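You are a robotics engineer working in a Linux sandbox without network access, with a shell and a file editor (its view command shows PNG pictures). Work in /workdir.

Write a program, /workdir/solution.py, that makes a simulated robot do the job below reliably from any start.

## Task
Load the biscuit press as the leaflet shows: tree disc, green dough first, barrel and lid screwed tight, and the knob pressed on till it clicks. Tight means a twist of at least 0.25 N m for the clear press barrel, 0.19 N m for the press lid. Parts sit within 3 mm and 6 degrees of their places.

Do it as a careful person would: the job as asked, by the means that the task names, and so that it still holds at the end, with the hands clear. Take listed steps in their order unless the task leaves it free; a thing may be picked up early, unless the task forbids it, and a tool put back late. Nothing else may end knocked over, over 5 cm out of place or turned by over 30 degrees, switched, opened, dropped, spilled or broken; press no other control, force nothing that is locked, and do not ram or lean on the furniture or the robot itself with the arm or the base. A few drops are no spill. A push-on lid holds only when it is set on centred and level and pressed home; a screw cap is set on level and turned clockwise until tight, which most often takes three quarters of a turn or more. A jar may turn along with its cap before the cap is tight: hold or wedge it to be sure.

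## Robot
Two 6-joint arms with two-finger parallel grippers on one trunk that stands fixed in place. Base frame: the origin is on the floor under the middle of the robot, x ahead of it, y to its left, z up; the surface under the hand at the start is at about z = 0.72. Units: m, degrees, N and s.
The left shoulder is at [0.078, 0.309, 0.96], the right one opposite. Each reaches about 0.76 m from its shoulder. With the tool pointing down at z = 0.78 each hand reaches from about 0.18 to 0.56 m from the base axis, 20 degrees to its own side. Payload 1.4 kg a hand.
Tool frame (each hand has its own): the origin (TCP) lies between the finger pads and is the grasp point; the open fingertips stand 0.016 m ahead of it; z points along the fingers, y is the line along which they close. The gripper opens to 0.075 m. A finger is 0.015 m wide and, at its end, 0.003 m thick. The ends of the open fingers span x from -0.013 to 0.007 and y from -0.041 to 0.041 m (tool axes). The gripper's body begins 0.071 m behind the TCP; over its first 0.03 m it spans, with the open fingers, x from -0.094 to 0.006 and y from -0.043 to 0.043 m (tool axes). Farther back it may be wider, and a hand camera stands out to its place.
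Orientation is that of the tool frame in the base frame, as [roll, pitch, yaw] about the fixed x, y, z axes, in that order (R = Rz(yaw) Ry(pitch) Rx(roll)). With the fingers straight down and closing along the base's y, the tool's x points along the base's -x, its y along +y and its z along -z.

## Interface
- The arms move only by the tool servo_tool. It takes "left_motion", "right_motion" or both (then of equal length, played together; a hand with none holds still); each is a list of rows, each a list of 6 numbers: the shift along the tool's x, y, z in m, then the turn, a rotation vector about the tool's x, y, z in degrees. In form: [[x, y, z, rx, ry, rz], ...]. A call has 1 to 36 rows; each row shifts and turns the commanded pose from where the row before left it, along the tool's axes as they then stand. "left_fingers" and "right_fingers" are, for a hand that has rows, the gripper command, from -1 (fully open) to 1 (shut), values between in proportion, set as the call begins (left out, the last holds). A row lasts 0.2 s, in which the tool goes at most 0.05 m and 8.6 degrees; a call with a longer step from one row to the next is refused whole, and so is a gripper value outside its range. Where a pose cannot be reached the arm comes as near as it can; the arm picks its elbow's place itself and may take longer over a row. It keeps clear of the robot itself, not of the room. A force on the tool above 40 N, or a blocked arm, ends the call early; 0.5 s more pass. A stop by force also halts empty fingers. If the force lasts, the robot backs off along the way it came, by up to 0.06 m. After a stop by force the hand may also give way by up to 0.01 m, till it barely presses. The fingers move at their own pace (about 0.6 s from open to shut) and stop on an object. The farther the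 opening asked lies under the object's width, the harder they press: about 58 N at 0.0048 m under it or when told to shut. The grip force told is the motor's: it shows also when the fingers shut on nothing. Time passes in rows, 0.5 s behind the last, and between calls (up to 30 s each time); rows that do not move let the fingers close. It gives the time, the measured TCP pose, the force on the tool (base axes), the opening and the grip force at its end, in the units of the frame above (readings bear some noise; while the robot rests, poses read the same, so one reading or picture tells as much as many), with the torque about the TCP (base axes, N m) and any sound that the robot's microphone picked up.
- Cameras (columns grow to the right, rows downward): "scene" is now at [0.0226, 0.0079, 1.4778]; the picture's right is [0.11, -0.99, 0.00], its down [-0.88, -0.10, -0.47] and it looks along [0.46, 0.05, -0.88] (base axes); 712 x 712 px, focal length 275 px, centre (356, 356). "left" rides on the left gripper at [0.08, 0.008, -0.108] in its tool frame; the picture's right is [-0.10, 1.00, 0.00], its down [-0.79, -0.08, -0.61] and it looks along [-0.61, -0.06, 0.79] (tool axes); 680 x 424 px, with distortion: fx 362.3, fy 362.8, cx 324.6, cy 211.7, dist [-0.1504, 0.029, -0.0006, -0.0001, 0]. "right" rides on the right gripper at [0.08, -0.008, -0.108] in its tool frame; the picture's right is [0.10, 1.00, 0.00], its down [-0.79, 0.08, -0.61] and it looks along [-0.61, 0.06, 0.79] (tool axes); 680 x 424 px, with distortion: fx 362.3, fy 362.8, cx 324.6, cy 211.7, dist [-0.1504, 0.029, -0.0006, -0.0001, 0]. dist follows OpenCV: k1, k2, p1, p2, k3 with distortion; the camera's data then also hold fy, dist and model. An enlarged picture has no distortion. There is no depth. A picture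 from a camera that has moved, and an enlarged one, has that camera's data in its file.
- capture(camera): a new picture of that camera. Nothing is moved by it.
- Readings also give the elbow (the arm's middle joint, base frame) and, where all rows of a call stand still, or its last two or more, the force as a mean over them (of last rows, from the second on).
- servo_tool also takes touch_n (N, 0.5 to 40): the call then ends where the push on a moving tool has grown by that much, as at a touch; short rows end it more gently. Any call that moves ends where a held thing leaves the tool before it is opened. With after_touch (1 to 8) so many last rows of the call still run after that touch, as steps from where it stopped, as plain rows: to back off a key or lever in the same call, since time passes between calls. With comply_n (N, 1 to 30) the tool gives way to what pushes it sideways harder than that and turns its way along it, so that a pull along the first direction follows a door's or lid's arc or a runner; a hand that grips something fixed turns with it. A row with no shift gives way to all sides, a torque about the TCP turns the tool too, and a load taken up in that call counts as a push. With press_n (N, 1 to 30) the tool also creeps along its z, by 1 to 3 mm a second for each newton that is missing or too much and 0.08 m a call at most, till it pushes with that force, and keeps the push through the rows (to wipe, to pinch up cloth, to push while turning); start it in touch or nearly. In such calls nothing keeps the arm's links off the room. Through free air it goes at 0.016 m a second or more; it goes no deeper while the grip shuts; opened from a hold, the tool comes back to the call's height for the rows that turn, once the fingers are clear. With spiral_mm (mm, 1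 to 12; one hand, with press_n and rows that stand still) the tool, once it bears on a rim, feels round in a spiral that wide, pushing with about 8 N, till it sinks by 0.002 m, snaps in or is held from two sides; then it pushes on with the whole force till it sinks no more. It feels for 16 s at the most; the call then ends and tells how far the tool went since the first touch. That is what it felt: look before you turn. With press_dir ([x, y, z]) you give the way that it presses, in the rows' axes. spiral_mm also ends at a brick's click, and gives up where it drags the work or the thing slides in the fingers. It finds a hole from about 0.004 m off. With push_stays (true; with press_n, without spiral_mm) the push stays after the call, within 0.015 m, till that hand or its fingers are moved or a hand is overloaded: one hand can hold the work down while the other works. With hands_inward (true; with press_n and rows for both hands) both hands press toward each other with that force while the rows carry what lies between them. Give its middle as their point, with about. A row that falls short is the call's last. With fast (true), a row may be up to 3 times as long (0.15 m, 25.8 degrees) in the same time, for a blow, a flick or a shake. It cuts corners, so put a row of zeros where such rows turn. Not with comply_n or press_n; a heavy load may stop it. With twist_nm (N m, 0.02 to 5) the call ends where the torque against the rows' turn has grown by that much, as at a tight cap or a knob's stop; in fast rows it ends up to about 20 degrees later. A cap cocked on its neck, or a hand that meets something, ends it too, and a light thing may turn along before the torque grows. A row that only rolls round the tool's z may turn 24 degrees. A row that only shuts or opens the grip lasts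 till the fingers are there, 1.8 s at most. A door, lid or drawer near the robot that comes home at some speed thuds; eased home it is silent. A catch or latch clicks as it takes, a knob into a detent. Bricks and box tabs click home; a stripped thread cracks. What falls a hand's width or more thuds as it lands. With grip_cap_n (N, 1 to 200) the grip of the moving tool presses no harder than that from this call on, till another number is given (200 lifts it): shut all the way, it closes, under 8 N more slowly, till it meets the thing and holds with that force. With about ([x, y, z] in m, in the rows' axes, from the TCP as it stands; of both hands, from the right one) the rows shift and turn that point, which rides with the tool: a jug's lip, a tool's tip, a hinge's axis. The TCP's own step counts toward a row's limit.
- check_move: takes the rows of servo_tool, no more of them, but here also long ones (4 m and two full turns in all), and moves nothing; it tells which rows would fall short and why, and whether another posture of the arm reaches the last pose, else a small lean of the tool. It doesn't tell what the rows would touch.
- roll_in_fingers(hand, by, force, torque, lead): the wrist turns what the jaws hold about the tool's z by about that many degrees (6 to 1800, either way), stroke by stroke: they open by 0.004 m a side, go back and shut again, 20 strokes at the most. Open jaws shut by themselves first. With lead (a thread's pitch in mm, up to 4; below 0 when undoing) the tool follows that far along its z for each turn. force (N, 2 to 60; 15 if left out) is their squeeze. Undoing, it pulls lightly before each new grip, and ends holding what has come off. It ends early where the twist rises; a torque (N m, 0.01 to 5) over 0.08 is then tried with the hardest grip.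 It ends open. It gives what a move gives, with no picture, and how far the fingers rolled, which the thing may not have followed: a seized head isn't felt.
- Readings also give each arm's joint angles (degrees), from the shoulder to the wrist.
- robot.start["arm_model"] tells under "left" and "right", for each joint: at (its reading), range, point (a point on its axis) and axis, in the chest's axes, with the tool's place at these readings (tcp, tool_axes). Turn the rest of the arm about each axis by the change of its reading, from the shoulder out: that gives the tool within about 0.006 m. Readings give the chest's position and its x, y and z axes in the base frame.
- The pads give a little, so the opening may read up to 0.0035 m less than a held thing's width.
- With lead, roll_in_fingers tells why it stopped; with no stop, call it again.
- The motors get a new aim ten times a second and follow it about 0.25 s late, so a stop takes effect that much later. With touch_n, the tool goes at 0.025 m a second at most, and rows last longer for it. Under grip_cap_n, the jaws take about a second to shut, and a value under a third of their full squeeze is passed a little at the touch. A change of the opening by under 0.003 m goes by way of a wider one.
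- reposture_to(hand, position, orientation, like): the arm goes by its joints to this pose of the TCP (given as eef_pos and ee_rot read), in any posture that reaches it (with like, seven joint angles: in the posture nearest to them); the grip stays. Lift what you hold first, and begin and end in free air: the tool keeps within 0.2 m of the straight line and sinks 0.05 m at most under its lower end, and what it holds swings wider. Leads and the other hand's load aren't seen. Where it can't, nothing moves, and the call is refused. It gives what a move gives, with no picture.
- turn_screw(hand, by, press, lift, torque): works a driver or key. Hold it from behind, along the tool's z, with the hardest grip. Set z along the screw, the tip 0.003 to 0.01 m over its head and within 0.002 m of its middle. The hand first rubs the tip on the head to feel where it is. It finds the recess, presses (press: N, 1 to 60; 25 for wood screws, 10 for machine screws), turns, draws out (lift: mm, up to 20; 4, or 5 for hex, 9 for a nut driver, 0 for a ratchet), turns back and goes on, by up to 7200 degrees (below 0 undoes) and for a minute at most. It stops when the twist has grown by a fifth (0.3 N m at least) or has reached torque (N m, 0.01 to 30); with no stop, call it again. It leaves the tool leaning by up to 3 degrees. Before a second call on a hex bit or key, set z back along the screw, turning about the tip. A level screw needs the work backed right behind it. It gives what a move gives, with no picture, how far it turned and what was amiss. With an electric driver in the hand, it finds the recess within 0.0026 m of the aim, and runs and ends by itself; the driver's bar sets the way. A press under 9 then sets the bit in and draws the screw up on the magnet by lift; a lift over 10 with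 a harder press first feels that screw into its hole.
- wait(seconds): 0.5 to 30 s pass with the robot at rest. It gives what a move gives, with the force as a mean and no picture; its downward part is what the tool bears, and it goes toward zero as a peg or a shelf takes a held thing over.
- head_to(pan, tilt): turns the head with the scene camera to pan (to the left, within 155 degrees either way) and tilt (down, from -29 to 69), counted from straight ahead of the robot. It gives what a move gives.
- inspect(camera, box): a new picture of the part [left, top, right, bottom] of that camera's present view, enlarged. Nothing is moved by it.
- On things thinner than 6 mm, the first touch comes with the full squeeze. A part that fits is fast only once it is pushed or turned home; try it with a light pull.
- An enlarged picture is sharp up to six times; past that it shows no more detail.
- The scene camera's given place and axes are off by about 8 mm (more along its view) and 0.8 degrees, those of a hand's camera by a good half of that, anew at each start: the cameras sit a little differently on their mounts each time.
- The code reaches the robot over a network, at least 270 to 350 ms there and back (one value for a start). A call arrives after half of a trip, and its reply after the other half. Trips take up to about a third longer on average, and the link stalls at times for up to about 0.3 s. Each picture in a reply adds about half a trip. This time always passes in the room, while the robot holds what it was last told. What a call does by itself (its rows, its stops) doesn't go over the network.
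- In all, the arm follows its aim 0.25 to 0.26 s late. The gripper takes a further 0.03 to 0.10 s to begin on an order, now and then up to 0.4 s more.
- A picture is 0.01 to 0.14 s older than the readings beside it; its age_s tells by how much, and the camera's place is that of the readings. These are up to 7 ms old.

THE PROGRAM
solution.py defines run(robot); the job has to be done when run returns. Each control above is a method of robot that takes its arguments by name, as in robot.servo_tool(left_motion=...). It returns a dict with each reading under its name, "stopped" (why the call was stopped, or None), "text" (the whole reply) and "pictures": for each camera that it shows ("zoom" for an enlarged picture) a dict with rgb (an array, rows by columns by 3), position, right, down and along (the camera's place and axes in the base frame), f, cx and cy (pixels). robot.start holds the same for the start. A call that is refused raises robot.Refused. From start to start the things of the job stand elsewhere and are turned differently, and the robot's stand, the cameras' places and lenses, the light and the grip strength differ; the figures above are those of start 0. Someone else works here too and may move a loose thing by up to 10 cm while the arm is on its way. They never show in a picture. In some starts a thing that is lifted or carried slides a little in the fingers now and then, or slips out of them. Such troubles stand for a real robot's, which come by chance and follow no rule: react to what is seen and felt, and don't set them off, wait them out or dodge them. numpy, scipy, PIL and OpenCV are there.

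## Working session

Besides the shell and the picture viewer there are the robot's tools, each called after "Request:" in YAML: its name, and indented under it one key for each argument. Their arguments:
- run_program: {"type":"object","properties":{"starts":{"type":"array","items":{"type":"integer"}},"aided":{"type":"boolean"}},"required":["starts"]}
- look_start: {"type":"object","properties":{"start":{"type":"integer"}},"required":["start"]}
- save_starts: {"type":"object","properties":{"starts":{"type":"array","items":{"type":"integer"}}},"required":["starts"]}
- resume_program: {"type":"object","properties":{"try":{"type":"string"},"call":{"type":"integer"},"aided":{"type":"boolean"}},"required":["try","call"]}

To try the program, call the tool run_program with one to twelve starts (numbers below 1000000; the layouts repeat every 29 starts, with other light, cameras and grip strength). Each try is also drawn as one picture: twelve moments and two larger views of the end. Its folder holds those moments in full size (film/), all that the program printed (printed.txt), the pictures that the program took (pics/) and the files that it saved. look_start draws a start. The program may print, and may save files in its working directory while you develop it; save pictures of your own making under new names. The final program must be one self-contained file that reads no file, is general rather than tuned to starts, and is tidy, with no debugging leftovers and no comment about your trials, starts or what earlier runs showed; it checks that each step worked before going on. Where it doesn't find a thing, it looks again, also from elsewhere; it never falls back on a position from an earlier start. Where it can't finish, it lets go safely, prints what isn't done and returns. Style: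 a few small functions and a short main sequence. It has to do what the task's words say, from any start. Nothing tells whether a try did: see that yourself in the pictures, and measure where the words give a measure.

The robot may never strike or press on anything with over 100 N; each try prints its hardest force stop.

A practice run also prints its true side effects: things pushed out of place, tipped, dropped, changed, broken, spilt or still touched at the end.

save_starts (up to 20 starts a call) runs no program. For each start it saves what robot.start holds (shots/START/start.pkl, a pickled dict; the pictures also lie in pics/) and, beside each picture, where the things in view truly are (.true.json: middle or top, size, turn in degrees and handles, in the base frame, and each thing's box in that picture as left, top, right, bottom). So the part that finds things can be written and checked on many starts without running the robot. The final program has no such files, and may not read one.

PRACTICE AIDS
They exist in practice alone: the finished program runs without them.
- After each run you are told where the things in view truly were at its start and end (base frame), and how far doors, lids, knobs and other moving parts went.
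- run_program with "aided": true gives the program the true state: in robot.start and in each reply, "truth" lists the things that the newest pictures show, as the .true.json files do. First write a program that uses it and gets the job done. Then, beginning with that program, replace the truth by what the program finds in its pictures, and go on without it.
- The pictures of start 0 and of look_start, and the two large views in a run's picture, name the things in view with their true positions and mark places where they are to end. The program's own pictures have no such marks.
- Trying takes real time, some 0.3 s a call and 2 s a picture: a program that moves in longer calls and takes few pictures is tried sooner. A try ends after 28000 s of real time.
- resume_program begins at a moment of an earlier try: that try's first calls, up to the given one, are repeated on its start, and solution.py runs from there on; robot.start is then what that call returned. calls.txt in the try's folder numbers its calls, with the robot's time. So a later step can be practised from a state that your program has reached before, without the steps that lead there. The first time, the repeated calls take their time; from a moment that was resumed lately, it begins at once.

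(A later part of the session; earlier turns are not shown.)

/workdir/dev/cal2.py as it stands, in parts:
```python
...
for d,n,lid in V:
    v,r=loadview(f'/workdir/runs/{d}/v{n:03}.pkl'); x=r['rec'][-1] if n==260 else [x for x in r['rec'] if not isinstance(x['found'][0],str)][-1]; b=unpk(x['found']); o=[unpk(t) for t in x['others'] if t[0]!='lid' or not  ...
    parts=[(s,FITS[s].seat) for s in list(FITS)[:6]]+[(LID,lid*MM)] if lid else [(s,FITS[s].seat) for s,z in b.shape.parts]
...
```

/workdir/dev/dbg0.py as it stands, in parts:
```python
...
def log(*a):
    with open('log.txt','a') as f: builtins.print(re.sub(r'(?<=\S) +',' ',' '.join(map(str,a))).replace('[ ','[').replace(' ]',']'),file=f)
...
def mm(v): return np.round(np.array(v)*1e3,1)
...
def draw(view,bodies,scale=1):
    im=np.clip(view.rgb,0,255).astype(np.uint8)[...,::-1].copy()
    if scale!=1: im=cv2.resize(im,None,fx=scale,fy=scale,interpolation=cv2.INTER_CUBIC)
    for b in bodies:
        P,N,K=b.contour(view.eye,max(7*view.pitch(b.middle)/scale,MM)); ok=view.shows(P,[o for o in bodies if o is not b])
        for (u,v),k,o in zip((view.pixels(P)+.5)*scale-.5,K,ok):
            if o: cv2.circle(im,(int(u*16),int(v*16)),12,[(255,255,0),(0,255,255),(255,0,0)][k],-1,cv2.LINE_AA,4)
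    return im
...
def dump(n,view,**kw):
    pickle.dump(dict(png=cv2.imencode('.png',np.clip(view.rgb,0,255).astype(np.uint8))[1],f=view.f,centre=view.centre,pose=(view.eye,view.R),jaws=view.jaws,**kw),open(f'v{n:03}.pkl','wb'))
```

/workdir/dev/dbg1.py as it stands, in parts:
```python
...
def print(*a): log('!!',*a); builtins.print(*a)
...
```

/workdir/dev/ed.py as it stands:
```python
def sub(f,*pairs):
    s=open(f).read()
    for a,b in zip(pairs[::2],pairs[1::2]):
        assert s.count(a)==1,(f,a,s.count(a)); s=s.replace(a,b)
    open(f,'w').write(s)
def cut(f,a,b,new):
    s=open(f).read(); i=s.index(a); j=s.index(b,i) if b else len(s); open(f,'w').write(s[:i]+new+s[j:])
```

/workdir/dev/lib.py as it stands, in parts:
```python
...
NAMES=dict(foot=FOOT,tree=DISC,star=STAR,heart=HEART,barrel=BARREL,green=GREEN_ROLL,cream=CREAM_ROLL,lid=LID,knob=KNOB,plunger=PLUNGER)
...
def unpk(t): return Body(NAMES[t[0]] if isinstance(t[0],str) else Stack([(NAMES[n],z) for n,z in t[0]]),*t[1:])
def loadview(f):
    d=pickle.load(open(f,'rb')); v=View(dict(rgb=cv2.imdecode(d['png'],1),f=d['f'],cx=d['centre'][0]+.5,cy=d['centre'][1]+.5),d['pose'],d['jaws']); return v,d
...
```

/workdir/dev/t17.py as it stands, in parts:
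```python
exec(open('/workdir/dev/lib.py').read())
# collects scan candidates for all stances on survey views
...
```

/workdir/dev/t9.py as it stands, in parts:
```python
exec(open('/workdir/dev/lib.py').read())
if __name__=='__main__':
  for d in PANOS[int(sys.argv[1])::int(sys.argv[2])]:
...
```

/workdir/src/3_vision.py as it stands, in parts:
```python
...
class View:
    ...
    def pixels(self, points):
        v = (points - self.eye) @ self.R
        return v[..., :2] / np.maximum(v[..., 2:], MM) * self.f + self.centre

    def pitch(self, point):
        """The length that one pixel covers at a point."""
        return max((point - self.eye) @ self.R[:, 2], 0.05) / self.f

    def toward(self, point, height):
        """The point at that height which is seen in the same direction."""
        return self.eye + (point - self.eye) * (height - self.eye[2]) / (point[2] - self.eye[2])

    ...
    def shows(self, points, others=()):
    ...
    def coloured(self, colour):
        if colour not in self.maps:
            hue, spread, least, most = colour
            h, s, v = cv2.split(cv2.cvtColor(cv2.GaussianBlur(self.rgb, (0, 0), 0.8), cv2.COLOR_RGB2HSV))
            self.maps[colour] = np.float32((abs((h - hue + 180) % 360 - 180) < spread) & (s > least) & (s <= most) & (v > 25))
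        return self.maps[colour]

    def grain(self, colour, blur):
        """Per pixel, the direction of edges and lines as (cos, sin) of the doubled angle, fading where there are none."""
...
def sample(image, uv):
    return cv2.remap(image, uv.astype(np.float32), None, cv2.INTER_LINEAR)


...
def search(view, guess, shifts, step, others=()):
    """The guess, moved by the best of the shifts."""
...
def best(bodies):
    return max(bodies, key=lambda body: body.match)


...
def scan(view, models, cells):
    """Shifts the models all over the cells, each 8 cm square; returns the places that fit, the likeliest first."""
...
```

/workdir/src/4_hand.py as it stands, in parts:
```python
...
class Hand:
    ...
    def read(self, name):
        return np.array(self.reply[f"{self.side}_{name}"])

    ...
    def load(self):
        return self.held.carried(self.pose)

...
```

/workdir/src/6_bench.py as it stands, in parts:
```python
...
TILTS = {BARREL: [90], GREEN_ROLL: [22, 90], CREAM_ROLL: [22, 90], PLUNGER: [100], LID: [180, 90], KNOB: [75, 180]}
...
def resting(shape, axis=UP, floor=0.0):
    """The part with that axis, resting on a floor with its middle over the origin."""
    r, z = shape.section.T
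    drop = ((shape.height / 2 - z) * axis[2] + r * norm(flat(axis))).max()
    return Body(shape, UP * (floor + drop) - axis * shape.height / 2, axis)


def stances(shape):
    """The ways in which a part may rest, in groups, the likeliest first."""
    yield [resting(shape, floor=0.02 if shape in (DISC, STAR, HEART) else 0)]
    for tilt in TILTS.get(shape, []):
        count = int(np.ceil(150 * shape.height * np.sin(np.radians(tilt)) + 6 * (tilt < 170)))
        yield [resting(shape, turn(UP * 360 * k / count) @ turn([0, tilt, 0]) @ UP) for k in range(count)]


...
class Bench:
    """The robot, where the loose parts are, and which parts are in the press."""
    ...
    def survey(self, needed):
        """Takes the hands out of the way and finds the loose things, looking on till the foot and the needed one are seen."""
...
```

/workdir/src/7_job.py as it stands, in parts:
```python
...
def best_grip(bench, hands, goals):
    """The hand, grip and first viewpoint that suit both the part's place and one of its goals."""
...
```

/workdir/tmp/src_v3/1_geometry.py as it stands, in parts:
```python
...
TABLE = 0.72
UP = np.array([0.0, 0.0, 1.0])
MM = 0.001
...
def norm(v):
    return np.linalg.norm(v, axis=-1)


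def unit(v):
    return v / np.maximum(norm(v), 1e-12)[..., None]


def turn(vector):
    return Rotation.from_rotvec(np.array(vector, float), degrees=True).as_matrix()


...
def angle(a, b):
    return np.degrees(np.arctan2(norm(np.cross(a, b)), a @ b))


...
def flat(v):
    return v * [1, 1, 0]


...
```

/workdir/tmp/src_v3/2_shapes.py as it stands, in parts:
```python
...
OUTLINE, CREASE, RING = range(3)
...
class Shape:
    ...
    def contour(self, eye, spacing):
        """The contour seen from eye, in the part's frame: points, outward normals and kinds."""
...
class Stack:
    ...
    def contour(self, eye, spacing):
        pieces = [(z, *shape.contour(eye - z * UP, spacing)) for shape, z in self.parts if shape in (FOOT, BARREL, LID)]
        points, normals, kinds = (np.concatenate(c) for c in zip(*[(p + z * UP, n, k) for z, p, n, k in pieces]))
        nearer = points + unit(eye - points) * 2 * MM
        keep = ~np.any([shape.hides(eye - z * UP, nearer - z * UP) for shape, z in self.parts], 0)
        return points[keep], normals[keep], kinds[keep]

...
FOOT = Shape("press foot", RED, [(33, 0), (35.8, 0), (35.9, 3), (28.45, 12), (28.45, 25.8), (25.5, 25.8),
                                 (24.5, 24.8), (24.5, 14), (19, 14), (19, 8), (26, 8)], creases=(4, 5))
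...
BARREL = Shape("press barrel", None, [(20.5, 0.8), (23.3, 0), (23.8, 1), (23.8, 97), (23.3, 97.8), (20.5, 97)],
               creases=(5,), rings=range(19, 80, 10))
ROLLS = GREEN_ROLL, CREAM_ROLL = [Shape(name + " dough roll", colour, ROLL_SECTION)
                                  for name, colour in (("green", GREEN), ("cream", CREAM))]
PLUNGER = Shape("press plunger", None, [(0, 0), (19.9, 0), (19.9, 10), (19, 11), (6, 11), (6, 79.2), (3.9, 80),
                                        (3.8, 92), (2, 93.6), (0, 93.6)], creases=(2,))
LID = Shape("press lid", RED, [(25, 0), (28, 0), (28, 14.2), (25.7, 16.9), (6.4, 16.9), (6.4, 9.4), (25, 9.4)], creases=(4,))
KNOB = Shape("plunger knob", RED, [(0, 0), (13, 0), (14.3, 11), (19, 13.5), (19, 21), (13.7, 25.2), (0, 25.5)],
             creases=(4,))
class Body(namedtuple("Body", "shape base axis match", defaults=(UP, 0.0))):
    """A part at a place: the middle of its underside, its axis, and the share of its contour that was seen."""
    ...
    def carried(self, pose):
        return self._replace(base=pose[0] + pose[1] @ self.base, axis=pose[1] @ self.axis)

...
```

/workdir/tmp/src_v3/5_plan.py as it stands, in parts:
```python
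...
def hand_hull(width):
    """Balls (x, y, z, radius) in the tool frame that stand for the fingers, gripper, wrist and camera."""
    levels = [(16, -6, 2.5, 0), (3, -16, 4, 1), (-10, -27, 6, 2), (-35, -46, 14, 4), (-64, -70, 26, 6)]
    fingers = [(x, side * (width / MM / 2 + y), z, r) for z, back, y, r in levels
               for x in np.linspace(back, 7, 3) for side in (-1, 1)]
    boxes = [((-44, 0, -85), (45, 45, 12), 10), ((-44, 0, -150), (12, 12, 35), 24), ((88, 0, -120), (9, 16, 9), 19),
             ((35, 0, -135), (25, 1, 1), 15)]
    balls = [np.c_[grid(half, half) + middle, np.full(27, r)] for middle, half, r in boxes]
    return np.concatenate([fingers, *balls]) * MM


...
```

Request:
run_program:
  starts: [1,2,3,5,8,11]
  aided: true

```text
start 1: the program ran to its end; ended at 619 s after 372 calls; force stops 0; side effects: none; picture: runs/036_start1/film.png
truly, at the start (base frame, m): biscuit press foot middle [0.413, 0.009, 0.733], turned -49.0 degrees; tree disc middle [0.365, 0.343, 0.741], turned -101.0 degrees; green dough roll middle [0.68, 0.175, 0.737], turned -79.0 degrees; press plunger middle [0.506, 0.097, 0.767], turned 123.0 degrees; clear press barrel middle [0.536, -0.056, 0.769], turned -134.0 degrees; press lid middle [0.47, 0.177, 0.728], turned 81.0 degrees; plunger knob middle [0.274, -0.21, 0.733], turned 170.0 degrees; star disc middle [0.349, 0.265, 0.741], turned -101.0 degrees; disc holder middle [0.365, 0.343, 0.73], turned -11.0 degrees; heart disc middle [0.381, 0.422, 0.741], turned -101.0 degrees; dough board middle [0.56, 0.31, 0.724], turned 0.0 degrees
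truly, at the end (base frame, m): biscuit press foot middle [0.343, -0.004, 0.733], turned -61.0 degrees; tree disc middle [0.342, -0.004, 0.735], turned -130.0 degrees; green dough roll middle [0.271, 0.198, 0.737], turned -30.0 degrees; press plunger middle [0.409, 0.151, 0.732], turned 149.0 degrees; clear press barrel middle [0.418, -0.213, 0.769], turned -151.0 degrees; press lid middle [0.407, 0.246, 0.728], turned 165.0 degrees; plunger knob middle [0.382, -0.07, 0.733], turned -5.0 degrees; star disc middle [0.349, 0.265, 0.741], turned -101.0 degrees; disc holder middle [0.365, 0.343, 0.73], turned -11.0 degrees; dough board middle [0.56, 0.31, 0.724], turned 0.0 degrees; heart disc middle [0.381, 0.422, 0.741], turned -101.0 degrees; icing pen pack middle [0.45, -0.84, 0.75], turned -95.0 degrees; sprinkle tin middle [0.36, -0.88, 0.753], turned -90.0 degrees
upright press plunger: the green dough roll is not seen where it should be

start 2: the program ran to its end; ended at 726 s after 421 calls; force stops 0; side effects: none; picture: runs/036_start2/film.png
truly, at the start (base frame, m): biscuit press foot middle [0.473, 0.039, 0.733], turned 33.0 degrees; tree disc middle [0.508, 0.219, 0.741], turned -89.0 degrees; green dough roll middle [0.385, 0.173, 0.737], turned 141.0 degrees; cream dough roll middle [0.703, -0.068, 0.737], turned 10.0 degrees; press plunger middle [0.57, -0.088, 0.767], turned -177.0 degrees; clear press barrel middle [0.702, 0.193, 0.769], turned 52.0 degrees; press lid middle [0.531, -0.163, 0.728], turned 143.0 degrees; plunger knob middle [0.625, -0.189, 0.733], turned -12.0 degrees; star disc middle [0.51, 0.139, 0.741], turned -89.0 degrees; disc holder middle [0.508, 0.219, 0.73], turned 1.0 degrees; heart disc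 middle [0.506, 0.299, 0.741], turned -89.0 degrees; dough board middle [0.61, 0.21, 0.724], turned 0.0 degrees
truly, at the end (base frame, m): biscuit press foot middle [0.333, 0.0, 0.733], turned 14.0 degrees; tree disc middle [0.333, 0.0, 0.735], turned -31.0 degrees; green dough roll middle [0.355, 0.443, 0.737], turned 145.0 degrees; cream dough roll middle [0.469, -0.392, 0.737], turned -163.0 degrees; press plunger middle [0.329, -0.122, 0.732], turned -153.0 degrees; clear press barrel middle [0.374, 0.168, 0.769], turned -46.0 degrees; press lid middle [0.499, -0.286, 0.728], turned -120.0 degrees; plunger knob middle [0.368, -0.381, 0.733], turned 77.0 degrees; star disc middle [0.509, 0.139, 0.741], turned -88.0 degrees; disc holder middle [0.507, 0.219, 0.73], turned 2.0 degrees; heart disc middle [0.505, 0.299, 0.741], turned -88.0 degrees; dough board middle [0.61, 0.21, 0.724], turned 0.0 degrees
upright press plunger: there is no room to grip the press plunger
drop green dough roll: the left arm was stopped

start 3: the program ran to its end; ended at 728 s after 437 calls; force stops 0; side effects: none; picture: runs/036_start3/film.png
truly, at the start (base frame, m): biscuit press foot middle [0.343, 0.131, 0.733], turned -151.0 degrees; tree disc middle [0.316, 0.344, 0.741], turned -119.0 degrees; green dough roll middle [0.484, 0.151, 0.737], turned 41.0 degrees; cream dough roll middle [0.493, 0.088, 0.737], turned -12.0 degrees; press plunger middle [0.628, 0.193, 0.767], turned 85.0 degrees; clear press barrel middle [0.524, 0.025, 0.769], turned -89.0 degrees; press lid middle [0.581, -0.196, 0.728], turned 151.0 degrees; plunger knob middle [0.451, -0.123, 0.733], turned 80.0 degrees; star disc middle [0.277, 0.274, 0.741], turned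 -119.0 degrees; disc holder middle [0.316, 0.344, 0.73], turned -29.0 degrees; heart disc middle [0.354, 0.415, 0.741], turned -119.0 degrees; dough board middle [0.51, 0.31, 0.724], turned 0.0 degrees
truly, at the end (base frame, m): biscuit press foot middle [0.338, 0.002, 0.733], turned -170.0 degrees; tree disc middle [0.338, 0.002, 0.735], turned -139.0 degrees; green dough roll middle [0.442, 0.281, 0.737], turned 132.0 degrees; cream dough roll middle [0.412, 0.258, 0.737], turned -120.0 degrees; press plunger middle [0.392, 0.296, 0.732], turned 165.0 degrees; clear press barrel middle [0.379, 0.131, 0.769], turned -42.0 degrees; press lid middle [0.364, -0.346, 0.728], turned -59.0 degrees; plunger knob middle [0.402, -0.15, 0.733], turned -151.0 degrees; star disc middle [0.277, 0.274, 0.741], turned -119.0 degrees; disc holder middle [0.316, 0.344, 0.73], turned -29.0 degrees; dough board middle [0.502, 0.313, 0.724], turned 1.0 degrees; icing pen pack middle [0.4, -0.84, 0.75], turned -95.0 degrees; heart disc middle [0.354, 0.415, 0.741], turned -119.0 degrees; sprinkle tin middle [0.31, -0.88, 0.753], turned -90.0 degrees; ginger star pack middle [0.495, -0.845, 0.753], turned -86.0 degrees

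start 5: the program ran to its end; ended at 1541 s after 442 calls; force stops 0; side effects: press barrel on the floor; picture: runs/036_start5/film.png
truly, at the start (base frame, m): biscuit press foot middle [0.576, -0.007, 0.733], turned -17.0 degrees; tree disc middle [0.393, 0.197, 0.741], turned -88.0 degrees; green dough roll middle [0.328, 0.016, 0.737], turned 12.0 degrees; cream dough roll middle [0.449, 0.011, 0.737], turned -118.0 degrees; press plunger middle [0.446, -0.21, 0.767], turned -56.0 degrees; clear press barrel middle [0.343, -0.196, 0.769], turned 33.0 degrees; press lid middle [0.412, -0.376, 0.728], turned 42.0 degrees; plunger knob middle [0.547, -0.114, 0.733], turned 81.0 degrees; star disc middle [0.396, 0.117, 0.741], turned -88.0 degrees; disc holder middle [0.393, 0.197, 0.73], turned 2.0 degrees; heart disc middle [0.391, 0.277, 0.741], turned -88.0 degrees; dough board middle [0.51, 0.16, 0.724], turned 0.0 degrees
truly, at the end (base frame, m): biscuit press foot middle [0.388, -0.073, 0.733], turned -67.0 degrees; tree disc middle [0.387, -0.073, 0.735], turned -116.0 degrees; green dough roll middle [0.369, 0.059, 0.737], turned -153.0 degrees; cream dough roll middle [0.415, -0.399, 0.737], turned -147.0 degrees; press plunger middle [0.42, -0.237, 0.767], turned -14.0 degrees; clear press barrel middle [0.408, -0.709, 0.024], turned -35.0 degrees; press lid middle [0.366, -0.434, 0.728], turned -5.0 degrees; plunger knob middle [0.539, -0.3, 0.737], turned 51.0 degrees; star disc middle [0.396, 0.117, 0.741], turned -88.0 degrees; dough board middle [0.51, 0.16, 0.724], turned 0.0 degrees; disc holder middle [0.393, 0.197, 0.73], turned 2.0 degrees; heart disc middle [0.391, 0.277, 0.741], turned -88.0 degrees; leaflet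 middle [0.783, -0.165, 0.853], turned -88.0 degrees
upright press plunger: there is no room to grip the press plunger
drop press lid: the press lid is not where it was

start 8: the program ran to its end; ended at 616 s after 374 calls; force stops 0; side effects: none; picture: runs/036_start8/film.png
truly, at the start (base frame, m): biscuit press foot middle [0.498, -0.196, 0.733], turned -82.0 degrees; tree disc middle [0.453, 0.2, 0.741], turned -97.0 degrees; green dough roll middle [0.338, 0.013, 0.737], turned -128.0 degrees; cream dough roll middle [0.331, -0.059, 0.737], turned -109.0 degrees; press plunger middle [0.367, -0.166, 0.767], turned -155.0 degrees; clear press barrel middle [0.519, -0.042, 0.769], turned 34.0 degrees; press lid middle [0.651, -0.319, 0.728], turned 132.0 degrees; plunger knob middle [0.4, -0.257, 0.733], turned -6.0 degrees; star disc middle [0.443, 0.121, 0.741], turned -97.0 degrees; disc holder middle [0.453, 0.2, 0.73], turned -7.0 degrees; heart disc middle [0.464, 0.279, 0.741], turned -97.0 degrees; dough board middle [0.56, 0.16, 0.724], turned 0.0 degrees
truly, at the end (base frame, m): biscuit press foot middle [0.424, -0.059, 0.733], turned -92.0 degrees; tree disc middle [0.424, -0.059, 0.735], turned 23.0 degrees; green dough roll middle [0.341, -0.382, 0.737], turned -127.0 degrees; cream dough roll middle [0.454, -0.174, 0.737], turned 33.0 degrees; press plunger middle [0.371, -0.211, 0.732], turned -70.0 degrees; clear press barrel middle [0.458, -0.386, 0.769], turned -138.0 degrees; press lid middle [0.389, -0.364, 0.728], turned -132.0 degrees; plunger knob middle [0.466, -0.274, 0.733], turned -70.0 degrees; star disc middle [0.443, 0.121, 0.741], turned -97.0 degrees; dough board middle [0.56, 0.16, 0.724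], turned 0.0 degrees; disc holder middle [0.453, 0.2, 0.73], turned -7.0 degrees; heart disc middle [0.464, 0.279, 0.741], turned -97.0 degrees; leaflet middle [0.799, 0.02, 0.853], turned -106.0 degrees

start 11: the program ran to its end; ended at 595 s after 377 calls; force stops 0; side effects: none; picture: runs/036_start11/film.png
truly, at the start (base frame, m): biscuit press foot middle [0.348, -0.154, 0.733], turned 93.0 degrees; tree disc middle [0.365, 0.176, 0.741], turned -66.0 degrees; green dough roll middle [0.623, 0.073, 0.737], turned -51.0 degrees; cream dough roll middle [0.576, 0.271, 0.745], turned 20.0 degrees; press plunger middle [0.631, -0.175, 0.767], turned 131.0 degrees; clear press barrel middle [0.444, -0.155, 0.769], turned -86.0 degrees; press lid middle [0.524, -0.136, 0.728], turned 69.0 degrees; plunger knob middle [0.42, 0.013, 0.733], turned 119.0 degrees; star disc middle [0.398, 0.104, 0.741], turned -66.0 degrees; disc holder middle [0.365, 0.176, 0.73], turned 24.0 degrees; heart disc middle [0.332, 0.249, 0.741], turned -66.0 degrees; dough board middle [0.569, 0.243, 0.724], turned 8.0 degrees
truly, at the end (base frame, m): biscuit press foot middle [0.329, -0.008, 0.733], turned 113.0 degrees; tree disc middle [0.329, -0.007, 0.735], turned 179.0 degrees; green dough roll middle [0.442, 0.305, 0.737], turned -67.0 degrees; press plunger middle [0.51, -0.373, 0.732], turned 32.0 degrees; clear press barrel middle [0.375, -0.171, 0.769], turned 169.0 degrees; press lid middle [0.359, -0.472, 0.728], turned 18.0 degrees; plunger knob middle [0.56, -0.178, 0.733], turned -51.0 degrees; star disc middle [0.398, 0.104, 0.741], turned -66.0 degrees; disc holder middle [0.365, 0.176, 0.73], turned 24.0 degrees; heart disc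 middle [0.332, 0.249, 0.741], turned -66.0 degrees; dough board middle [0.569, 0.243, 0.724], turned 8.0 degrees
drop press lid: the press lid is not where it was
```

```bash
cd /workdir; cat > dev/dr.py <<'E'
import re,sys,glob
for d in sorted(glob.glob('/workdir/runs/'+sys.argv[1]+'*'),key=lambda d:int(d.split('start')[1])):
    print(d[-8:],end=''); on=False; last=0
    for l in open(d+'/log.txt'):
        l=l.strip().replace('press ','').replace(' dough roll','').replace('plunger knob','knob').replace(' disc','')
        m=re.match(r'#(\d+)|survey@(\d+)',l); last=(m[1] or m[2]) if m else last
        if l.startswith('== DROPPED'): on=True; print('\n  ',l[11:],end=': ')
        elif not on: continue
        elif l.startswith('PART'):
            m=re.match(r'PART \w+ \[.*?\] a\[(.*?)\] m(\S+) \(\[(.*?)\], \S+, (\S+)\)',l); a=[float(x) for x in m[1].split()]
            print(f"@{last} t{(a[0]**2+a[1]**2)**.5:.0f}/{m[4]} m{m[2]}",end=' ')
        elif l.startswith('GRIP'): print(''.join(l.split()[1:]),end=' ')
        elif l.startswith('== fetch'): print('<'+l[9:12]+'>',end=' ')
        elif l.startswith('view'): print(l,end=' ')
        elif l.startswith('survey') and '!!' in l: print(' '.join(re.findall(r'\w+!!',l)),end=' ')
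        elif l.startswith('!! RESULT'): print(l.split()[-1],end=''); on=False
        elif l.startswith('!!'): print('!!',l.split(':')[-1][:50],end=' ')
    print()
E
python3 dev/dr.py 036 | cut -c1-420; cat tmp/t17.out; ls tmp/cand* | wc -l
```

```text
6_start1
   cream: @64 t0/180 m0.94 True
   lid: @90 t0/180 m0.78 True
   green: @115 t0/180 m0.94 True
   knob: @140 t0/180 m0.88 True
   barrel: @185 t90/90 m0.79 l65s-inf r45s51 <bar> r45s51 @211 t0/180 m0.75 True
   plunger: @234 t102/100 m0.88 l55s-50 r65s-inf l20s52 r10s50 <cre> l25s53 @261 t102/100 m0.86 l55s-50 r65s-inf l15s51 r50s45 <gre> l15s51 @286 t102/100 m0.90 l60s-40 r65s-inf l15s50 r30s48 <gre> l15s50 @309 t102/100 m0.88 l60s-47 r65s-inf l15s50 r25s50 <gre> !!  the green is not seen where it should be False
   tree: l15s54 <tre> l15s55 True
6_start2
   plunger: view1@61 view2@64 @64 t99/100 m0.73 l60s35 r60s33 <plu> l55s-30 !!  there is no room to grip the plunger @74 t101/100 m0.71 l55s-33 r55s-33 l45s44 r15s56 <lid> r15s56 @98 t102/100 m0.74 l55s-33 r65s-48 l55s-194 r15s56 <lid> r15s55 @123 t102/100 m0.71 l55s-33 r65s-48 l55s-194 r15s56 <lid> r15s56 False
   green: @186 t0/180 m0.99 True
   cream: @212 t0/180 m0.95 True
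   barrel: @259 t89/90 m0.74 l45s50 r65s-inf <bar> l45s50 @284 t0/0 m0.59 True
   knob: @308 t67/66 m0.92 l65s-inf r50s43 <kno> r50s43 @335 t0/0 m0.89 True
   lid: @357 t0/0 m0.94 True
   tree: l0s54 <tre> l0s54 True
6_start3
   green: @55 t0/180 m1.00 True
   lid: @77 t0/180 m0.86 True
   knob: @100 t71/63 m0.80 l65s-inf r35s48 <kno> r30s49 @128 t0/0 m0.94 True
   barrel: @176 t90/90 m0.74 l45s45 r65s-inf <bar> l45s44 @204 t0/0 m0.64 True
   plunger: @258 t101/100 m0.98 l60s-69 r65s-inf l15s59 r25s48 <bar> l15s59 @281 t101/100 m0.97 l60s-56 r65s-inf l15s59 r20s49 <bar> l15s59 @304 t101/100 m0.98 l60s-56 r65s-inf l15s59 r25s49 <bar> l15s59 @328 t101/100 m0.97 l60s-56 r65s-inf l15s59 r20s49 <bar> l15s59 False
   cream: @373 t0/180 m0.90 True
   tree: l0s55 <tre> l0s55 True
6_start5
   barrel: view1@59 view2@62 view3@67 barrel54!! @67 t111/90 m0.54 l65s-inf r65s-inf l60s-47 r15s59 <plu> r15s59 view1@93 view2@96 view3@101 barrel53!! @101 t110/90 m0.53 l65s-inf r65s-inf l60s-47 r15s59 <plu> r15s59 view1@127 view2@130 view3@135 barrel49!! @135 t110/90 m0.49 l65s-inf r65s-inf l60s-47 r15s59 <plu> r15s59 view1@161 view2@164 view3@169 barrel49!! @169 t111/90 m0.49 l65s-inf r65s-inf l60s-47 r15s59 <plu
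   plunger: barrel0!! @214 t101/100 m0.90 l65s-inf r55s-32 l65s-inf r15s55 <lid> r15s55 barrel0!! @237 t101/100 m0.88 l65s-inf r55s37 <plu> r60s-37 !!  there is no room to grip the plunger barrel0!! @245 t102/100 m0.84 l65s-inf r55s38 <plu> r55s38 barrel0!! @270 t0/0 m0.95 True
   lid: barrel0!! @299 t0/180 m0.84 True
   cream: barrel0!! @324 t0/180 m0.84 True
   knob: view1@350 view2@353 barrel0!! @353 t0/63 m0.67 True
   green: barrel0!! @376 t0/180 m0.87 True
   tree: barrel0!! l15s53 <tre> l15s53 True
6_start8
   barrel: @60 t91/90 m0.77 l65s-inf r65s42 <bar> r60s44 @88 t0/180 m0.77 True
   knob: @116 t0/0 m0.91 True
   cream: @143 t0/0 m0.94 True
   green: @168 t0/180 m1.00 True
   plunger: @192 t101/100 m0.94 l65s-inf r60s-48 l45s38 r10s54 <cre> r15s55 @219 t101/100 m0.89 l65s-inf r65s-76 l40s-30 r15s55 <cre> r15s55 @244 t101/100 m0.89 l65s-inf r60s-64 l40s-25 r15s55 <cre> r15s55 @270 t101/100 m0.88 l65s-inf r60s-68 l40s-25 r15s55 <cre> r15s55 False
   lid: @316 t0/0 m0.93 True
   tree: l20s55 <tre> l15s56 True
_start11
   cream: @57 t0/180 m1.00 True
   barrel: @82 t94/90 m0.55 l60s39 r60s43 <bar> r65s43 @107 t0/180 m0.72 True
   knob: @136 t0/180 m0.73 True
   plunger: @165 t101/100 m0.91 l65s-inf r65s-163 l40s47 r15s59 <bar> r15s59 @191 t101/100 m0.92 l65s-inf r65s-243 l45s46 r15s59 <bar> r15s59 @217 t101/100 m0.90 l65s-inf r65s-242 l45s46 r15s59 <bar> r15s59 @240 t101/100 m0.92 l65s-inf r65s-243 l45s46 r15s59 <bar> r15s59 False
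   lid: @299 t0/180 m0.83 True
   green: @323 t0/180 m0.98 True
   tree: l15s56 <tre> l15s57 True
15
```

```bash
cd /workdir && cat > dev/t18.py <<'E'
exec(open('/workdir/dev/lib.py').read())
import re
def evidence(view, body):
    points, normals, kinds = body.contour(view.eye, 1.5*MM)
    keep=view.shows(points)
    if keep.sum()<15: return np.zeros(3)
    points,normals,kinds=points[keep],normals[keep],kinds[keep]
    n = unit(view.pixels(points + normals * 1e-4) - view.pixels(points)); d=np.c_[n[:, 0] ** 2 - n[:, 1] ** 2, 2 * n[:, 0] * n[:, 1]]
    s=(sample(view.grain(None,0.5),view.pixels(points)[None])[0]*d).sum(1)
    w=1/np.exp(6*(n@n.T-1)).sum(1)
    inside=sample(view.coloured(body.shape.colour),(view.pixels(points)-3*n)[kinds==OUTLINE][None]).mean() if body.shape.colour else 1
    return np.array([s.mean(),(s*w).sum()/w.sum(),inside]).round(2)
CASES=[]
for d in sorted(glob.glob('/workdir/runs/036*')):
    for l in open(d+'/log.txt'):
        m=re.search(r'survey@(\d+)',l); n=int(m[1]) if m else n if 'n' in globals() else 0
        m=re.search(r'PART (.*?) \[.*\(\[(.*?)\], \S+, (\S+)\)',l)
        if m:
            shape=[s for s in NAMES.values() if s.name.replace('press ','')==m[1]][0]; c=np.array(eval(m[2]))
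            if c[2]>.7 and not any(k[0][:-8]==d+'/' and k[1] is shape and norm(k[2]-c)<.005 for k in CASES): CASES.append((f'{d}/v{n:03}.pkl',shape,c,int(m[3])))
if __name__=='__main__' and len(sys.argv)==1:
  TILTS[KNOB]=[64,180]
  for f,shape,c,t in sorted(CASES,key=lambda k:(k[1].name,k[3])):
    if shape in ROLLS and t==180 and shape is CREAM_ROLL: continue
    v,r=loadview(f); o=[]
    for models in stances(shape):
        bs=scan(v,models,[flat(c)+UP*TABLE]); o.append(f'{angle(bs[0].axis,UP):.0f}:{bs[0].match:.2f}{evidence(v,bs[0])}' if bs else '-')
    print(f[-15:-4],shape.name[-7:],t,*o)
E
python3 dev/t18.py
```

```text
start8/v143 gh roll 0 - 6:0.94[0.83 0.83 0.48] -
start1/v115 gh roll 180 4:0.94[0.82 0.8  1.  ] 9:0.88[0.74 0.77 1.  ] 96:0.71[0.7  0.73 1.  ]
tart11/v323 gh roll 180 1:0.98[0.73 0.71 1.  ] 7:0.97[0.72 0.7  1.  ] 99:0.84[0.68 0.67 1.  ]
start2/v186 gh roll 180 1:0.99[0.67 0.72 1.  ] 8:0.91[0.66 0.71 1.  ] 77:0.96[0.64 0.69 1.  ]
start3/v055 gh roll 180 4:1.00[0.7  0.68 1.  ] 10:0.86[0.66 0.66 1.  ] 90:0.54[0.53 0.54 0.98]
start5/v376 gh roll 180 4:0.87[0.87 0.87 1.  ] 27:0.88[0.67 0.66 1.  ] 89:0.47[0.69 0.69 0.91]
start8/v168 gh roll 180 4:1.00[0.88 0.88 1.  ] 7:1.00[0.87 0.87 1.  ] 106:0.88[0.86 0.89 1.  ]
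start2/v335 er knob 0 0:0.89[0.83 0.83 0.9 ] 61:0.70[0.74 0.81 0.92] 180:0.62[0.75 0.77 0.82]
start3/v128 er knob 0 1:0.94[0.94 0.95 0.81] 49:0.86[0.92 0.93 0.8 ] 180:0.81[0.74 0.79 0.8 ]
start8/v116 er knob 0 0:0.91[0.92 0.93 0.82] 57:0.68[0.82 0.87 0.82] 180:0.57[0.77 0.81 0.81]
start3/v100 er knob 63 - 63:0.86[0.62 0.62 0.99] -
start5/v353 er knob 63 0:0.55[0.85 0.88 1.  ] 62:0.87[0.92 0.94 1.  ] 180:0.63[0.87 0.88 0.99]
start2/v308 er knob 66 - 67:0.87[0.85 0.84 1.  ] 180:0.29[0.38 0.38 1.  ]
start1/v140 er knob 180 0:0.88[0.95 0.96 1.  ] 50:0.76[0.9  0.92 1.  ] 180:0.91[0.94 0.94 1.  ]
tart11/v136 er knob 180 0:0.73[0.74 0.76 0.92] 56:0.71[0.88 0.86 0.99] 180:0.92[0.78 0.79 1.  ]
start2/v284  barrel 0 0:0.59[0.42 0.47 1.  ] 92:0.31[0.28 0.29 1.  ]
start3/v204  barrel 0 1:0.64[0.32 0.36 1.  ] 90:0.34[0.21 0.22 1.  ]
start1/v185  barrel 90 - 90:0.78[0.43 0.47 1.  ]
tart11/v082  barrel 90 - 87:0.55[0.32 0.18 1.  ]
start2/v259  barrel 90 - 89:0.73[0.48 0.41 1.  ]
start3/v176  barrel 90 - 90:0.74[0.35 0.34 1.  ]
start8/v060  barrel 90 - 91:0.78[0.52 0.43 1.  ]
start1/v211  barrel 180 1:0.74[0.47 0.48 1.  ] 90:0.41[0.35 0.36 1.  ]
tart11/v107  barrel 180 1:0.72[0.42 0.47 1.  ] 90:0.42[0.28 0.28 1.  ]
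start8/v088  barrel 180 1:0.76[0.54 0.54 1.  ] 96:0.53[0.36 0.36 1.  ]
start2/v357 ess lid 0 0:0.94[0.91 0.91 1.  ] 180:0.81[0.79 0.81 1.  ] 73:0.79[0.78 0.78 1.  ]
start8/v316 ess lid 0 1:0.93[0.89 0.9  1.  ] 179:0.88[0.75 0.76 1.  ] 87:0.51[0.72 0.72 0.99]
start1/v090 ess lid 180 0:0.79[0.78 0.78 0.96] 179:0.92[0.93 0.93 1.  ] 86:0.67[0.86 0.86 0.97]
tart11/v299 ess lid 180 0:0.83[0.75 0.76 0.97] 180:0.90[0.87 0.87 1.  ] 76:0.86[0.84 0.84 1.  ]
start3/v077 ess lid 180 0:0.85[0.76 0.76 0.96] 180:0.94[0.91 0.91 1.  ] 97:0.56[0.78 0.81 1.  ]
start5/v299 ess lid 180 0:0.84[0.78 0.78 0.97] 180:0.90[0.86 0.88 1.  ] 72:0.84[0.83 0.84 1.  ]
start5/v270 plunger 0 0:0.95[0.8  0.76 1.  ] 95:0.49[0.53 0.58 1.  ]
start1/v234 plunger 100 - 102:0.86[0.79 0.81 1.  ]
start1/v286 plunger 100 - 102:0.90[0.76 0.79 1.  ]
tart11/v165 plunger 100 1:0.51[0.26 0.34 1.  ] 101:0.91[0.66 0.66 1.  ]
start2/v064 plunger 100 0:0.30[0.37 0.21 1.  ] 101:0.48[0.61 0.56 1.  ]
start3/v258 plunger 100 0:0.46[0.38 0.44 1.  ] 100:0.98[0.87 0.89 1.  ]
start5/v214 plunger 100 0:0.36[0.2  0.23 1.  ] 101:0.90[0.62 0.6  1.  ]
start8/v192 plunger 100 0:0.23[0.23 0.25 1.  ] 101:0.94[0.69 0.68 1.  ]
```

```bash
cd /workdir && cat > dev/t19.py <<'E'
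import sys; sys.argv.append('x')
exec(open('/workdir/dev/t18.py').read())
rows=[]
for c in sorted(glob.glob('/workdir/tmp/cand_*')):
    f,out=pickle.load(open(c,'rb')); v,r=loadview(f); parts={x['found'][0]:unpk(x['found']) for x in r['rec']}
    if '7/v360' in f: parts['plunger']=resting(PLUNGER,turn(UP*170)@turn([0,100,0])@UP).carried((np.array([.42,-.297,.72]),np.eye(3)))
    for name,g,h,base,axis,match in out:
        b=Body(NAMES[name],base,axis,match); mid=v.toward(b.middle,TABLE+h)
        if match<.4: continue
        near=[k for k,p in parts.items() if norm(v.pixels(p.middle)-v.pixels(b.middle))*v.pitch(p.middle)<.03]
        if name in near and angle(b.axis,parts[name].axis)>15: continue
        if name in near and norm(flat(mid-parts[name].middle))>.004: continue
        rows.append((name,name in near,match,*evidence(v,b),g,norm(mid-b.middle),near,f[-12:-9],mm(mid[:2]).round()))
pickle.dump(rows,open('/workdir/tmp/rows.pkl','wb'))
for name in ('tree','barrel','green','cream','plunger','lid','knob'):
    T={}
    for r in rows:
        if r[0]==name and r[1]: T[r[9]]=max(T.get(r[9],(0,)),(round(r[2]+r[4],2),round(r[2],2),r[4]))
    print(name,'true',[tuple(map(float,x)) for x in sorted(T.values())[:5]]); seen=set()
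    for r in sorted([r for r in rows if r[0]==name and not r[1] and r[7]<.05 and not r[8]],key=lambda r:-r[2]-r[4]):
        if len(seen)<4 and r[9] not in seen: seen.add(r[9]); print('    false %.2f m%.2f e%.2f b%.2f in%.2f g%d dz%.3f'%(r[2]+r[4],*r[2:8]),*r[9:])
    for r in sorted([r for r in rows if r[0]==name and not r[1] and r[7]<.05 and r[8]],key=lambda r:-r[2]-r[4])[:2]:
        print('    other %.2f m%.2f e%.2f b%.2f in%.2f g%d dz%.3f'%(r[2]+r[4],*r[2:8]),*r[8:])
E
python3 dev/t19.py
```

```text
tree true [(1.56, 0.88, 0.68), (1.57, 0.86, 0.71), (1.62, 0.94, 0.68), (1.65, 0.86, 0.79), (1.65, 0.96, 0.69)]
    other 1.28 m0.65 e0.63 b0.63 in0.68 g0 dz0.005 ['green'] rt2 [393. 178.]
    other 0.92 m0.46 e0.46 b0.46 in0.60 g0 dz0.001 ['green'] rt8 [314.   1.]
barrel true [(0.95, 0.65, 0.3), (1.06, 0.65, 0.41), (1.07, 0.62, 0.45), (1.11, 0.7, 0.41), (1.12, 0.63, 0.49)]
    false 0.85 m0.56 e0.35 b0.29 in1.00 g0 dz0.049 rt7 [ 388. -213.]
    other 1.02 m0.55 e0.42 b0.47 in1.00 g0 dz0.026 ['foot'] rt7 [ 378. -207.]
    other 1.02 m0.55 e0.42 b0.47 in1.00 g0 dz0.025 ['foot'] rt7 [ 378. -207.]
green true [(1.64, 1.0, 0.64), (1.7, 0.9, 0.8), (1.74, 0.9, 0.84), (1.74, 0.93, 0.81), (1.74, 0.93, 0.81)]
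    other 1.73 m0.87 e0.86 b0.86 in1.00 g1 dz0.005 ['tree'] t10 [394. 202.]
    other 1.62 m0.87 e0.75 b0.75 in1.00 g1 dz0.004 ['tree'] rt5 [388. 191.]
cream true [(1.32, 0.77, 0.55), (1.59, 0.91, 0.68), (1.6, 0.88, 0.72), (1.65, 0.89, 0.76), (1.66, 0.89, 0.77)]
    false 0.91 m0.55 e0.43 b0.36 in1.00 g2 dz0.010 t12 [ 246. -573.]
    false 0.72 m0.56 e0.21 b0.16 in1.00 g2 dz0.005 rt7 [377.  64.]
    other 1.07 m0.70 e0.40 b0.37 in0.87 g2 dz0.022 ['star'] rt7 [342.  16.]
    other 1.03 m0.67 e0.40 b0.36 in0.87 g2 dz0.017 ['star'] rt7 [342.  15.]
plunger true [(1.47, 0.83, 0.64), (1.47, 0.87, 0.6), (1.5, 0.83, 0.67), (1.54, 0.87, 0.67), (1.54, 0.89, 0.65)]
    false 1.26 m0.84 e0.62 b0.42 in1.00 g1 dz0.002 rt3 [ 164. -558.]
    false 1.26 m0.78 e0.69 b0.48 in1.00 g1 dz0.004 rt9 [ 346. -641.]
    false 1.24 m0.66 e0.46 b0.58 in1.00 g1 dz0.015 t11 [467.  25.]
    false 1.19 m0.74 e0.56 b0.45 in1.00 g1 dz0.004 t12 [ 165. -556.]
    other 1.20 m0.65 e0.43 b0.55 in1.00 g0 dz0.019 ['knob'] t11 [434.  21.]
    other 1.12 m0.56 e0.42 b0.56 in1.00 g0 dz0.039 ['knob'] t13 [ 428. -114.]
lid true [(1.77, 0.9, 0.87), (1.79, 0.96, 0.83), (1.81, 0.94, 0.87), (1.82, 0.94, 0.88), (1.84, 0.93, 0.91)]
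    false 1.18 m0.57 e0.56 b0.61 in1.00 g2 dz0.003 t10 [ 687. -332.]
    false 1.17 m0.57 e0.57 b0.60 in1.00 g1 dz0.001 rt8 [ 699. -130.]
    false 1.16 m0.63 e0.43 b0.53 in1.00 g2 dz0.003 t13 [ 720. -140.]
    false 1.14 m0.58 e0.51 b0.56 in1.00 g1 dz0.005 rt6 [ 780. -231.]
    other 1.24 m0.62 e0.67 b0.62 in0.86 g1 dz0.007 ['foot'] rt8 [404. -71.]
    other 1.12 m0.58 e0.60 b0.54 in0.86 g1 dz0.001 ['foot'] rt5 [387. -80.]
knob true [(1.63, 0.78, 0.85), (1.68, 0.79, 0.89), (1.71, 0.81, 0.9), (1.78, 0.88, 0.9), (1.79, 0.86, 0.93)]
    false 1.14 m0.67 e0.48 b0.47 in0.68 g2 dz0.009 rt4 [ 719. -474.]
    false 0.99 m0.58 e0.40 b0.41 in0.80 g2 dz0.001 rt5 [762. -91.]
    false 0.91 m0.49 e0.31 b0.42 in0.79 g0 dz0.002 t13 [743. 103.]
    false 0.90 m0.47 e0.33 b0.43 in0.81 g0 dz0.001 rt3 [761. 287.]
    other 0.97 m0.49 e0.41 b0.48 in0.98 g2 dz0.005 ['lid'] t11 [ 521. -128.]
    other 0.90 m0.50 e0.41 b0.40 in1.00 g2 dz0.001 ['lid'] t11 [ 540. -123.]
```

```bash
cd /workdir && cat > dev/t20.py <<'E'
import sys; sys.argv.append('x')
exec(open('/workdir/dev/t18.py').read())
ims=[]
for f,shape,c,t in CASES:
    if f[-15:-4] in ('start2/v064','tart11/v082','start3/v100','start1/v090','start1/v140'):
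        v,r=loadview(f); b=best([b for models in stances(shape) for b in scan(v,models,[flat(c)+UP*TABLE])[:1]])
        u,w=(v.pixels(b.middle)*2).astype(int); ims.append(np.vstack([draw(v,x,2)[w-140:w+140,u-140:u+140] for x in ([],[b])]))
cv2.imwrite('tmp/m.png',np.hstack(ims))
E
python3 dev/t20.py
```

```text
(no output)
```

View /workdir/tmp/m.png

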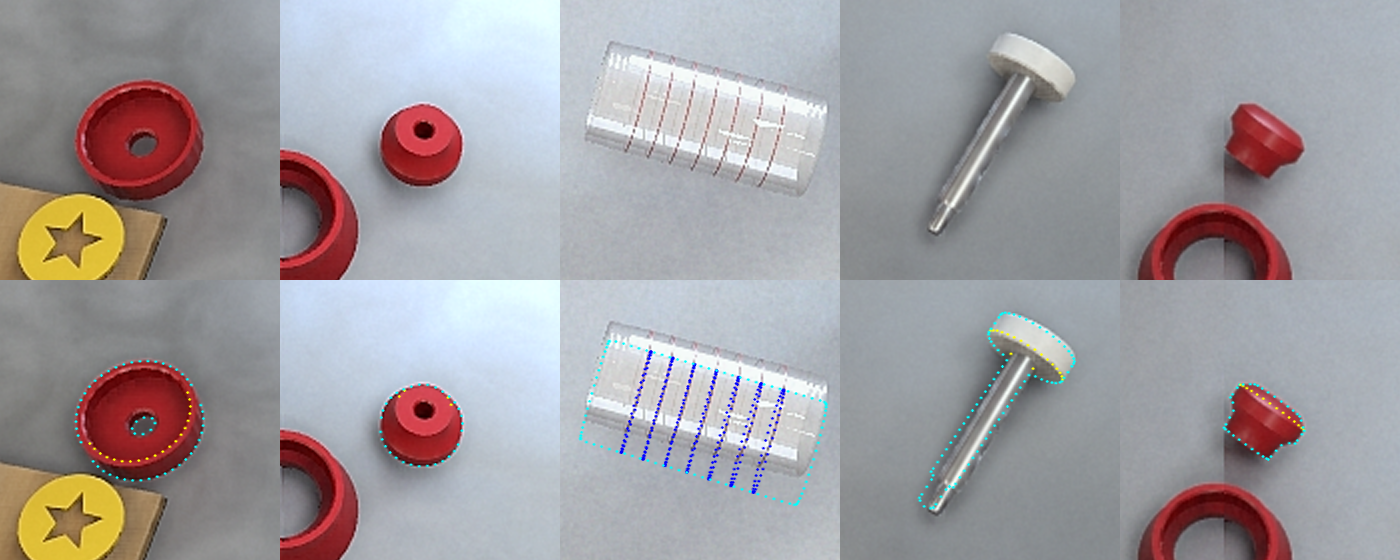

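```bash
cd /workdir && python3 - <<'E'
exec(open('dev/ed.py').read())
sub('src/5_plan.py','levels = [(16, -6, 2.5, 0),','levels = [(16, -6, 4.5, -3),')
E
cat dev/t8.py | head -40; cat > dev/t21.py <<'E'
exec(open('/workdir/dev/lib.py').read())
class Fake:
    start=pickle.load(open(glob.glob('/workdir/shots/*/start.pkl')[0],'rb'))
    def capture(s,camera): return s.start
b=Bench(Fake()); hand=b.hands[0]; hand.unsure=0
b.parts[FOOT]=Body(FOOT,np.array([.4,-.3,.72]))
for shape,t in ((PLUNGER,100),(BARREL,90),(GREEN_ROLL,90),(LID,90),(KNOB,64)):
  for x in (.33,.41,.5,.6):
    o=[]
    for yaw in range(0,181,20):
        b.parts={FOOT:b.parts[FOOT],shape:resting(shape,turn(UP*(180+yaw))@turn([0,t,0])@UP).carried((np.array([x,.3,.72]),np.eye(3)))}
        g=best_grip(b,[hand],[Body(shape,np.array([.41,.3,.72]))]); o.append(f'{g.score:4.0f}({np.sign(g.held.axis[0])*angle(g.held.axis,-UP):3.0f})')
    print(shape.name[-7:],x,*o)
E
python3 dev/t21.py
```

```text
exec(open('/workdir/dev/t4.py').read().split("if __name__")[0])
def fetch(bench,grip,goals):
    goal=goals[0]
    global o; o+=f" | {goal.shape.name.replace('press ','').replace('plunger k','k')[:3]} {grip.hand.side[0]}{angle(grip.held.axis,-UP):.0f} s{grip.score:.0f}"+(f' ->{(goal.base[:2]*100).round().astype(int)}' if goal.base[2]<.73 else '')
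    grip.hand.held=grip.held; del bench.parts[goal.shape]; grip.hand.unsure=0
travel=check_load=Hand.nudge=Hand.look=Bench.park=lambda *a,**k:None
def tighten(*a): return True
def let_go(h): h.held=None
def put_in(b,h): b.loaded[h.held.shape]=FITS[h.held.shape].seat; h.held=None; return True
_s=Bench.survey
def survey(b,n):
    b.needed=n
    if b.room is None:
        f=f'/workdir/tmp/sv_{os.path.basename(d)}.pkl'; b.views=lambda:[v]
        if os.path.exists(f): b.parts={NAMES[t[0]]:unpk(t) for t in pickle.load(open(f,'rb'))}; b.chart(v)
        else: _s(b,n); pickle.dump([([k for k in NAMES if NAMES[k] is s][0],*x[1:]) for s,x in b.parts.items()],open(f,'wb'))
Bench.survey=survey; FR.Refused=KeyboardInterrupt
seen=set()
for d in PANOS[int(sys.argv[1])::int(sys.argv[2])]:
    k=int(d.split('start')[1])%29; v,tr=pano(d)
    if 'pano' in str(os.listdir(d)): v.rgb[:,712:]*=np.median(v.rgb[:,708:712].mean(1)/v.rgb[:,712:716].mean(1),0)
    o=''; t0=time.time(); run(FR(k)); print(k,o,round(time.time()-t0,1))
plunger 0.33  -66( 60)  -45( 60)   40( 60)   46( 60)   44( 60)   43(-60)   43(-60)   43(-60)   42(-60)   31(-65)
plunger 0.41   46( 60)   46( 60)   46( 60)   46( 55)   45( 60)   43(-60)   42(-60)   30(-65) -inf( 65) -inf( 65)
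plunger 0.5   47( 55)   46( 55)   46( 55)   46( 55)   45( 60)   42(-60)  -61(-65) -inf( 65) -inf( 65) -inf( 65)
plunger 0.6   47( 55)   46( 55)   46( 55)   46( 55)   42( 55)  -32( 60) -222( 65) -inf( 65) -inf( 65) -inf( 65)
 barrel 0.33  -65( 65)  -46( 65)   44( 65)   49(-45)   51(-45)   51(-45)   49(-50)   48(-50)   45(-55)   43(-60)
 barrel 0.41   47( 60)   46( 40)   47( 40)   49(-45)   50(-45)   49(-45)   47(-50)   42(-60) -inf( 65) -inf( 65)
 barrel 0.5   48( 40)   48( 40)   48( 40)   49(-45)   50(-45)   49(-50)   41(-65) -inf( 65) -inf( 65) -inf( 65)
 barrel 0.6   48( 40)   48( 40)   48( 40)   47(-45)   46(-50)   41( 65) -186(-65) -inf( 65) -inf( 65) -inf( 65)
gh roll 0.33  -61( 50)  -50( 50)   42(-50)   49(-50)   50(-50)   51(-50)   51(-50)   50(-50)   48(-50)  -29(-55)
gh roll 0.41   47( 40)   47( 45)   47( 45)   49(-50)   50(-50)   50(-50)   49(-50)  -30(-55) -233(-65) -234(-65)
gh roll 0.5   49( 40)   48( 40)   47( 45)   47(-50)   49(-50)   46(-50)  -65(-55) -263(-65) -inf( 65) -inf( 65)
gh roll 0.6   49( 40)   48( 40)   47( 45)   46( 45)   47(-50)  -80(-55) -268(-65) -inf( 65) -inf( 65) -inf( 65)
ess lid 0.33 -101( 45)  -78( 40)   40(-45)   50(-45)   51(-45)   52(-45)   52(-45)   48(-45)  -51(-50) -153(-55)
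ess lid 0.41   43( 40)   48( 40)   48( 40)   49(-45)   50(-45)   51(-45)   47(-45) -154(-55) -357(-65) -inf( 65)
ess lid 0.5   49( 40)   48( 40)   48( 40)   48(-45)   50(-45)   48(-45)  -80(-50) -359(-65) -inf( 65) -inf( 65)
ess lid 0.6   49( 40)   49( 40)   48( 40)   47( 40)   44( 40)  -98(-50) -298(-60) -inf( 65) -inf( 65) -inf( 65)
er knob 0.33   40( 45)   45( 40)   48( 35)   53(-25)   54(-20)   55(-25)   56(-25)   56(-30)   56(-35)   56(-35)
er knob 0.41   52( 25)   52( 25)   52( 15)   53(-25)   54(-20)   54(-25)   55(-30)   54(-40)   53(-45)   53(-45)
er knob 0.5   55( 15)   54( 15)   52( 15)   53(-25)   54(-20)   54(-30)   52(-45)   44(-50) -120(-55) -222(-60)
er knob 0.6   55( 15)   54( 15)   52( 15)   51(-25)   50(-40)   40(-50) -114(-50) -351(-65) -inf( 65) -inf( 65)
```

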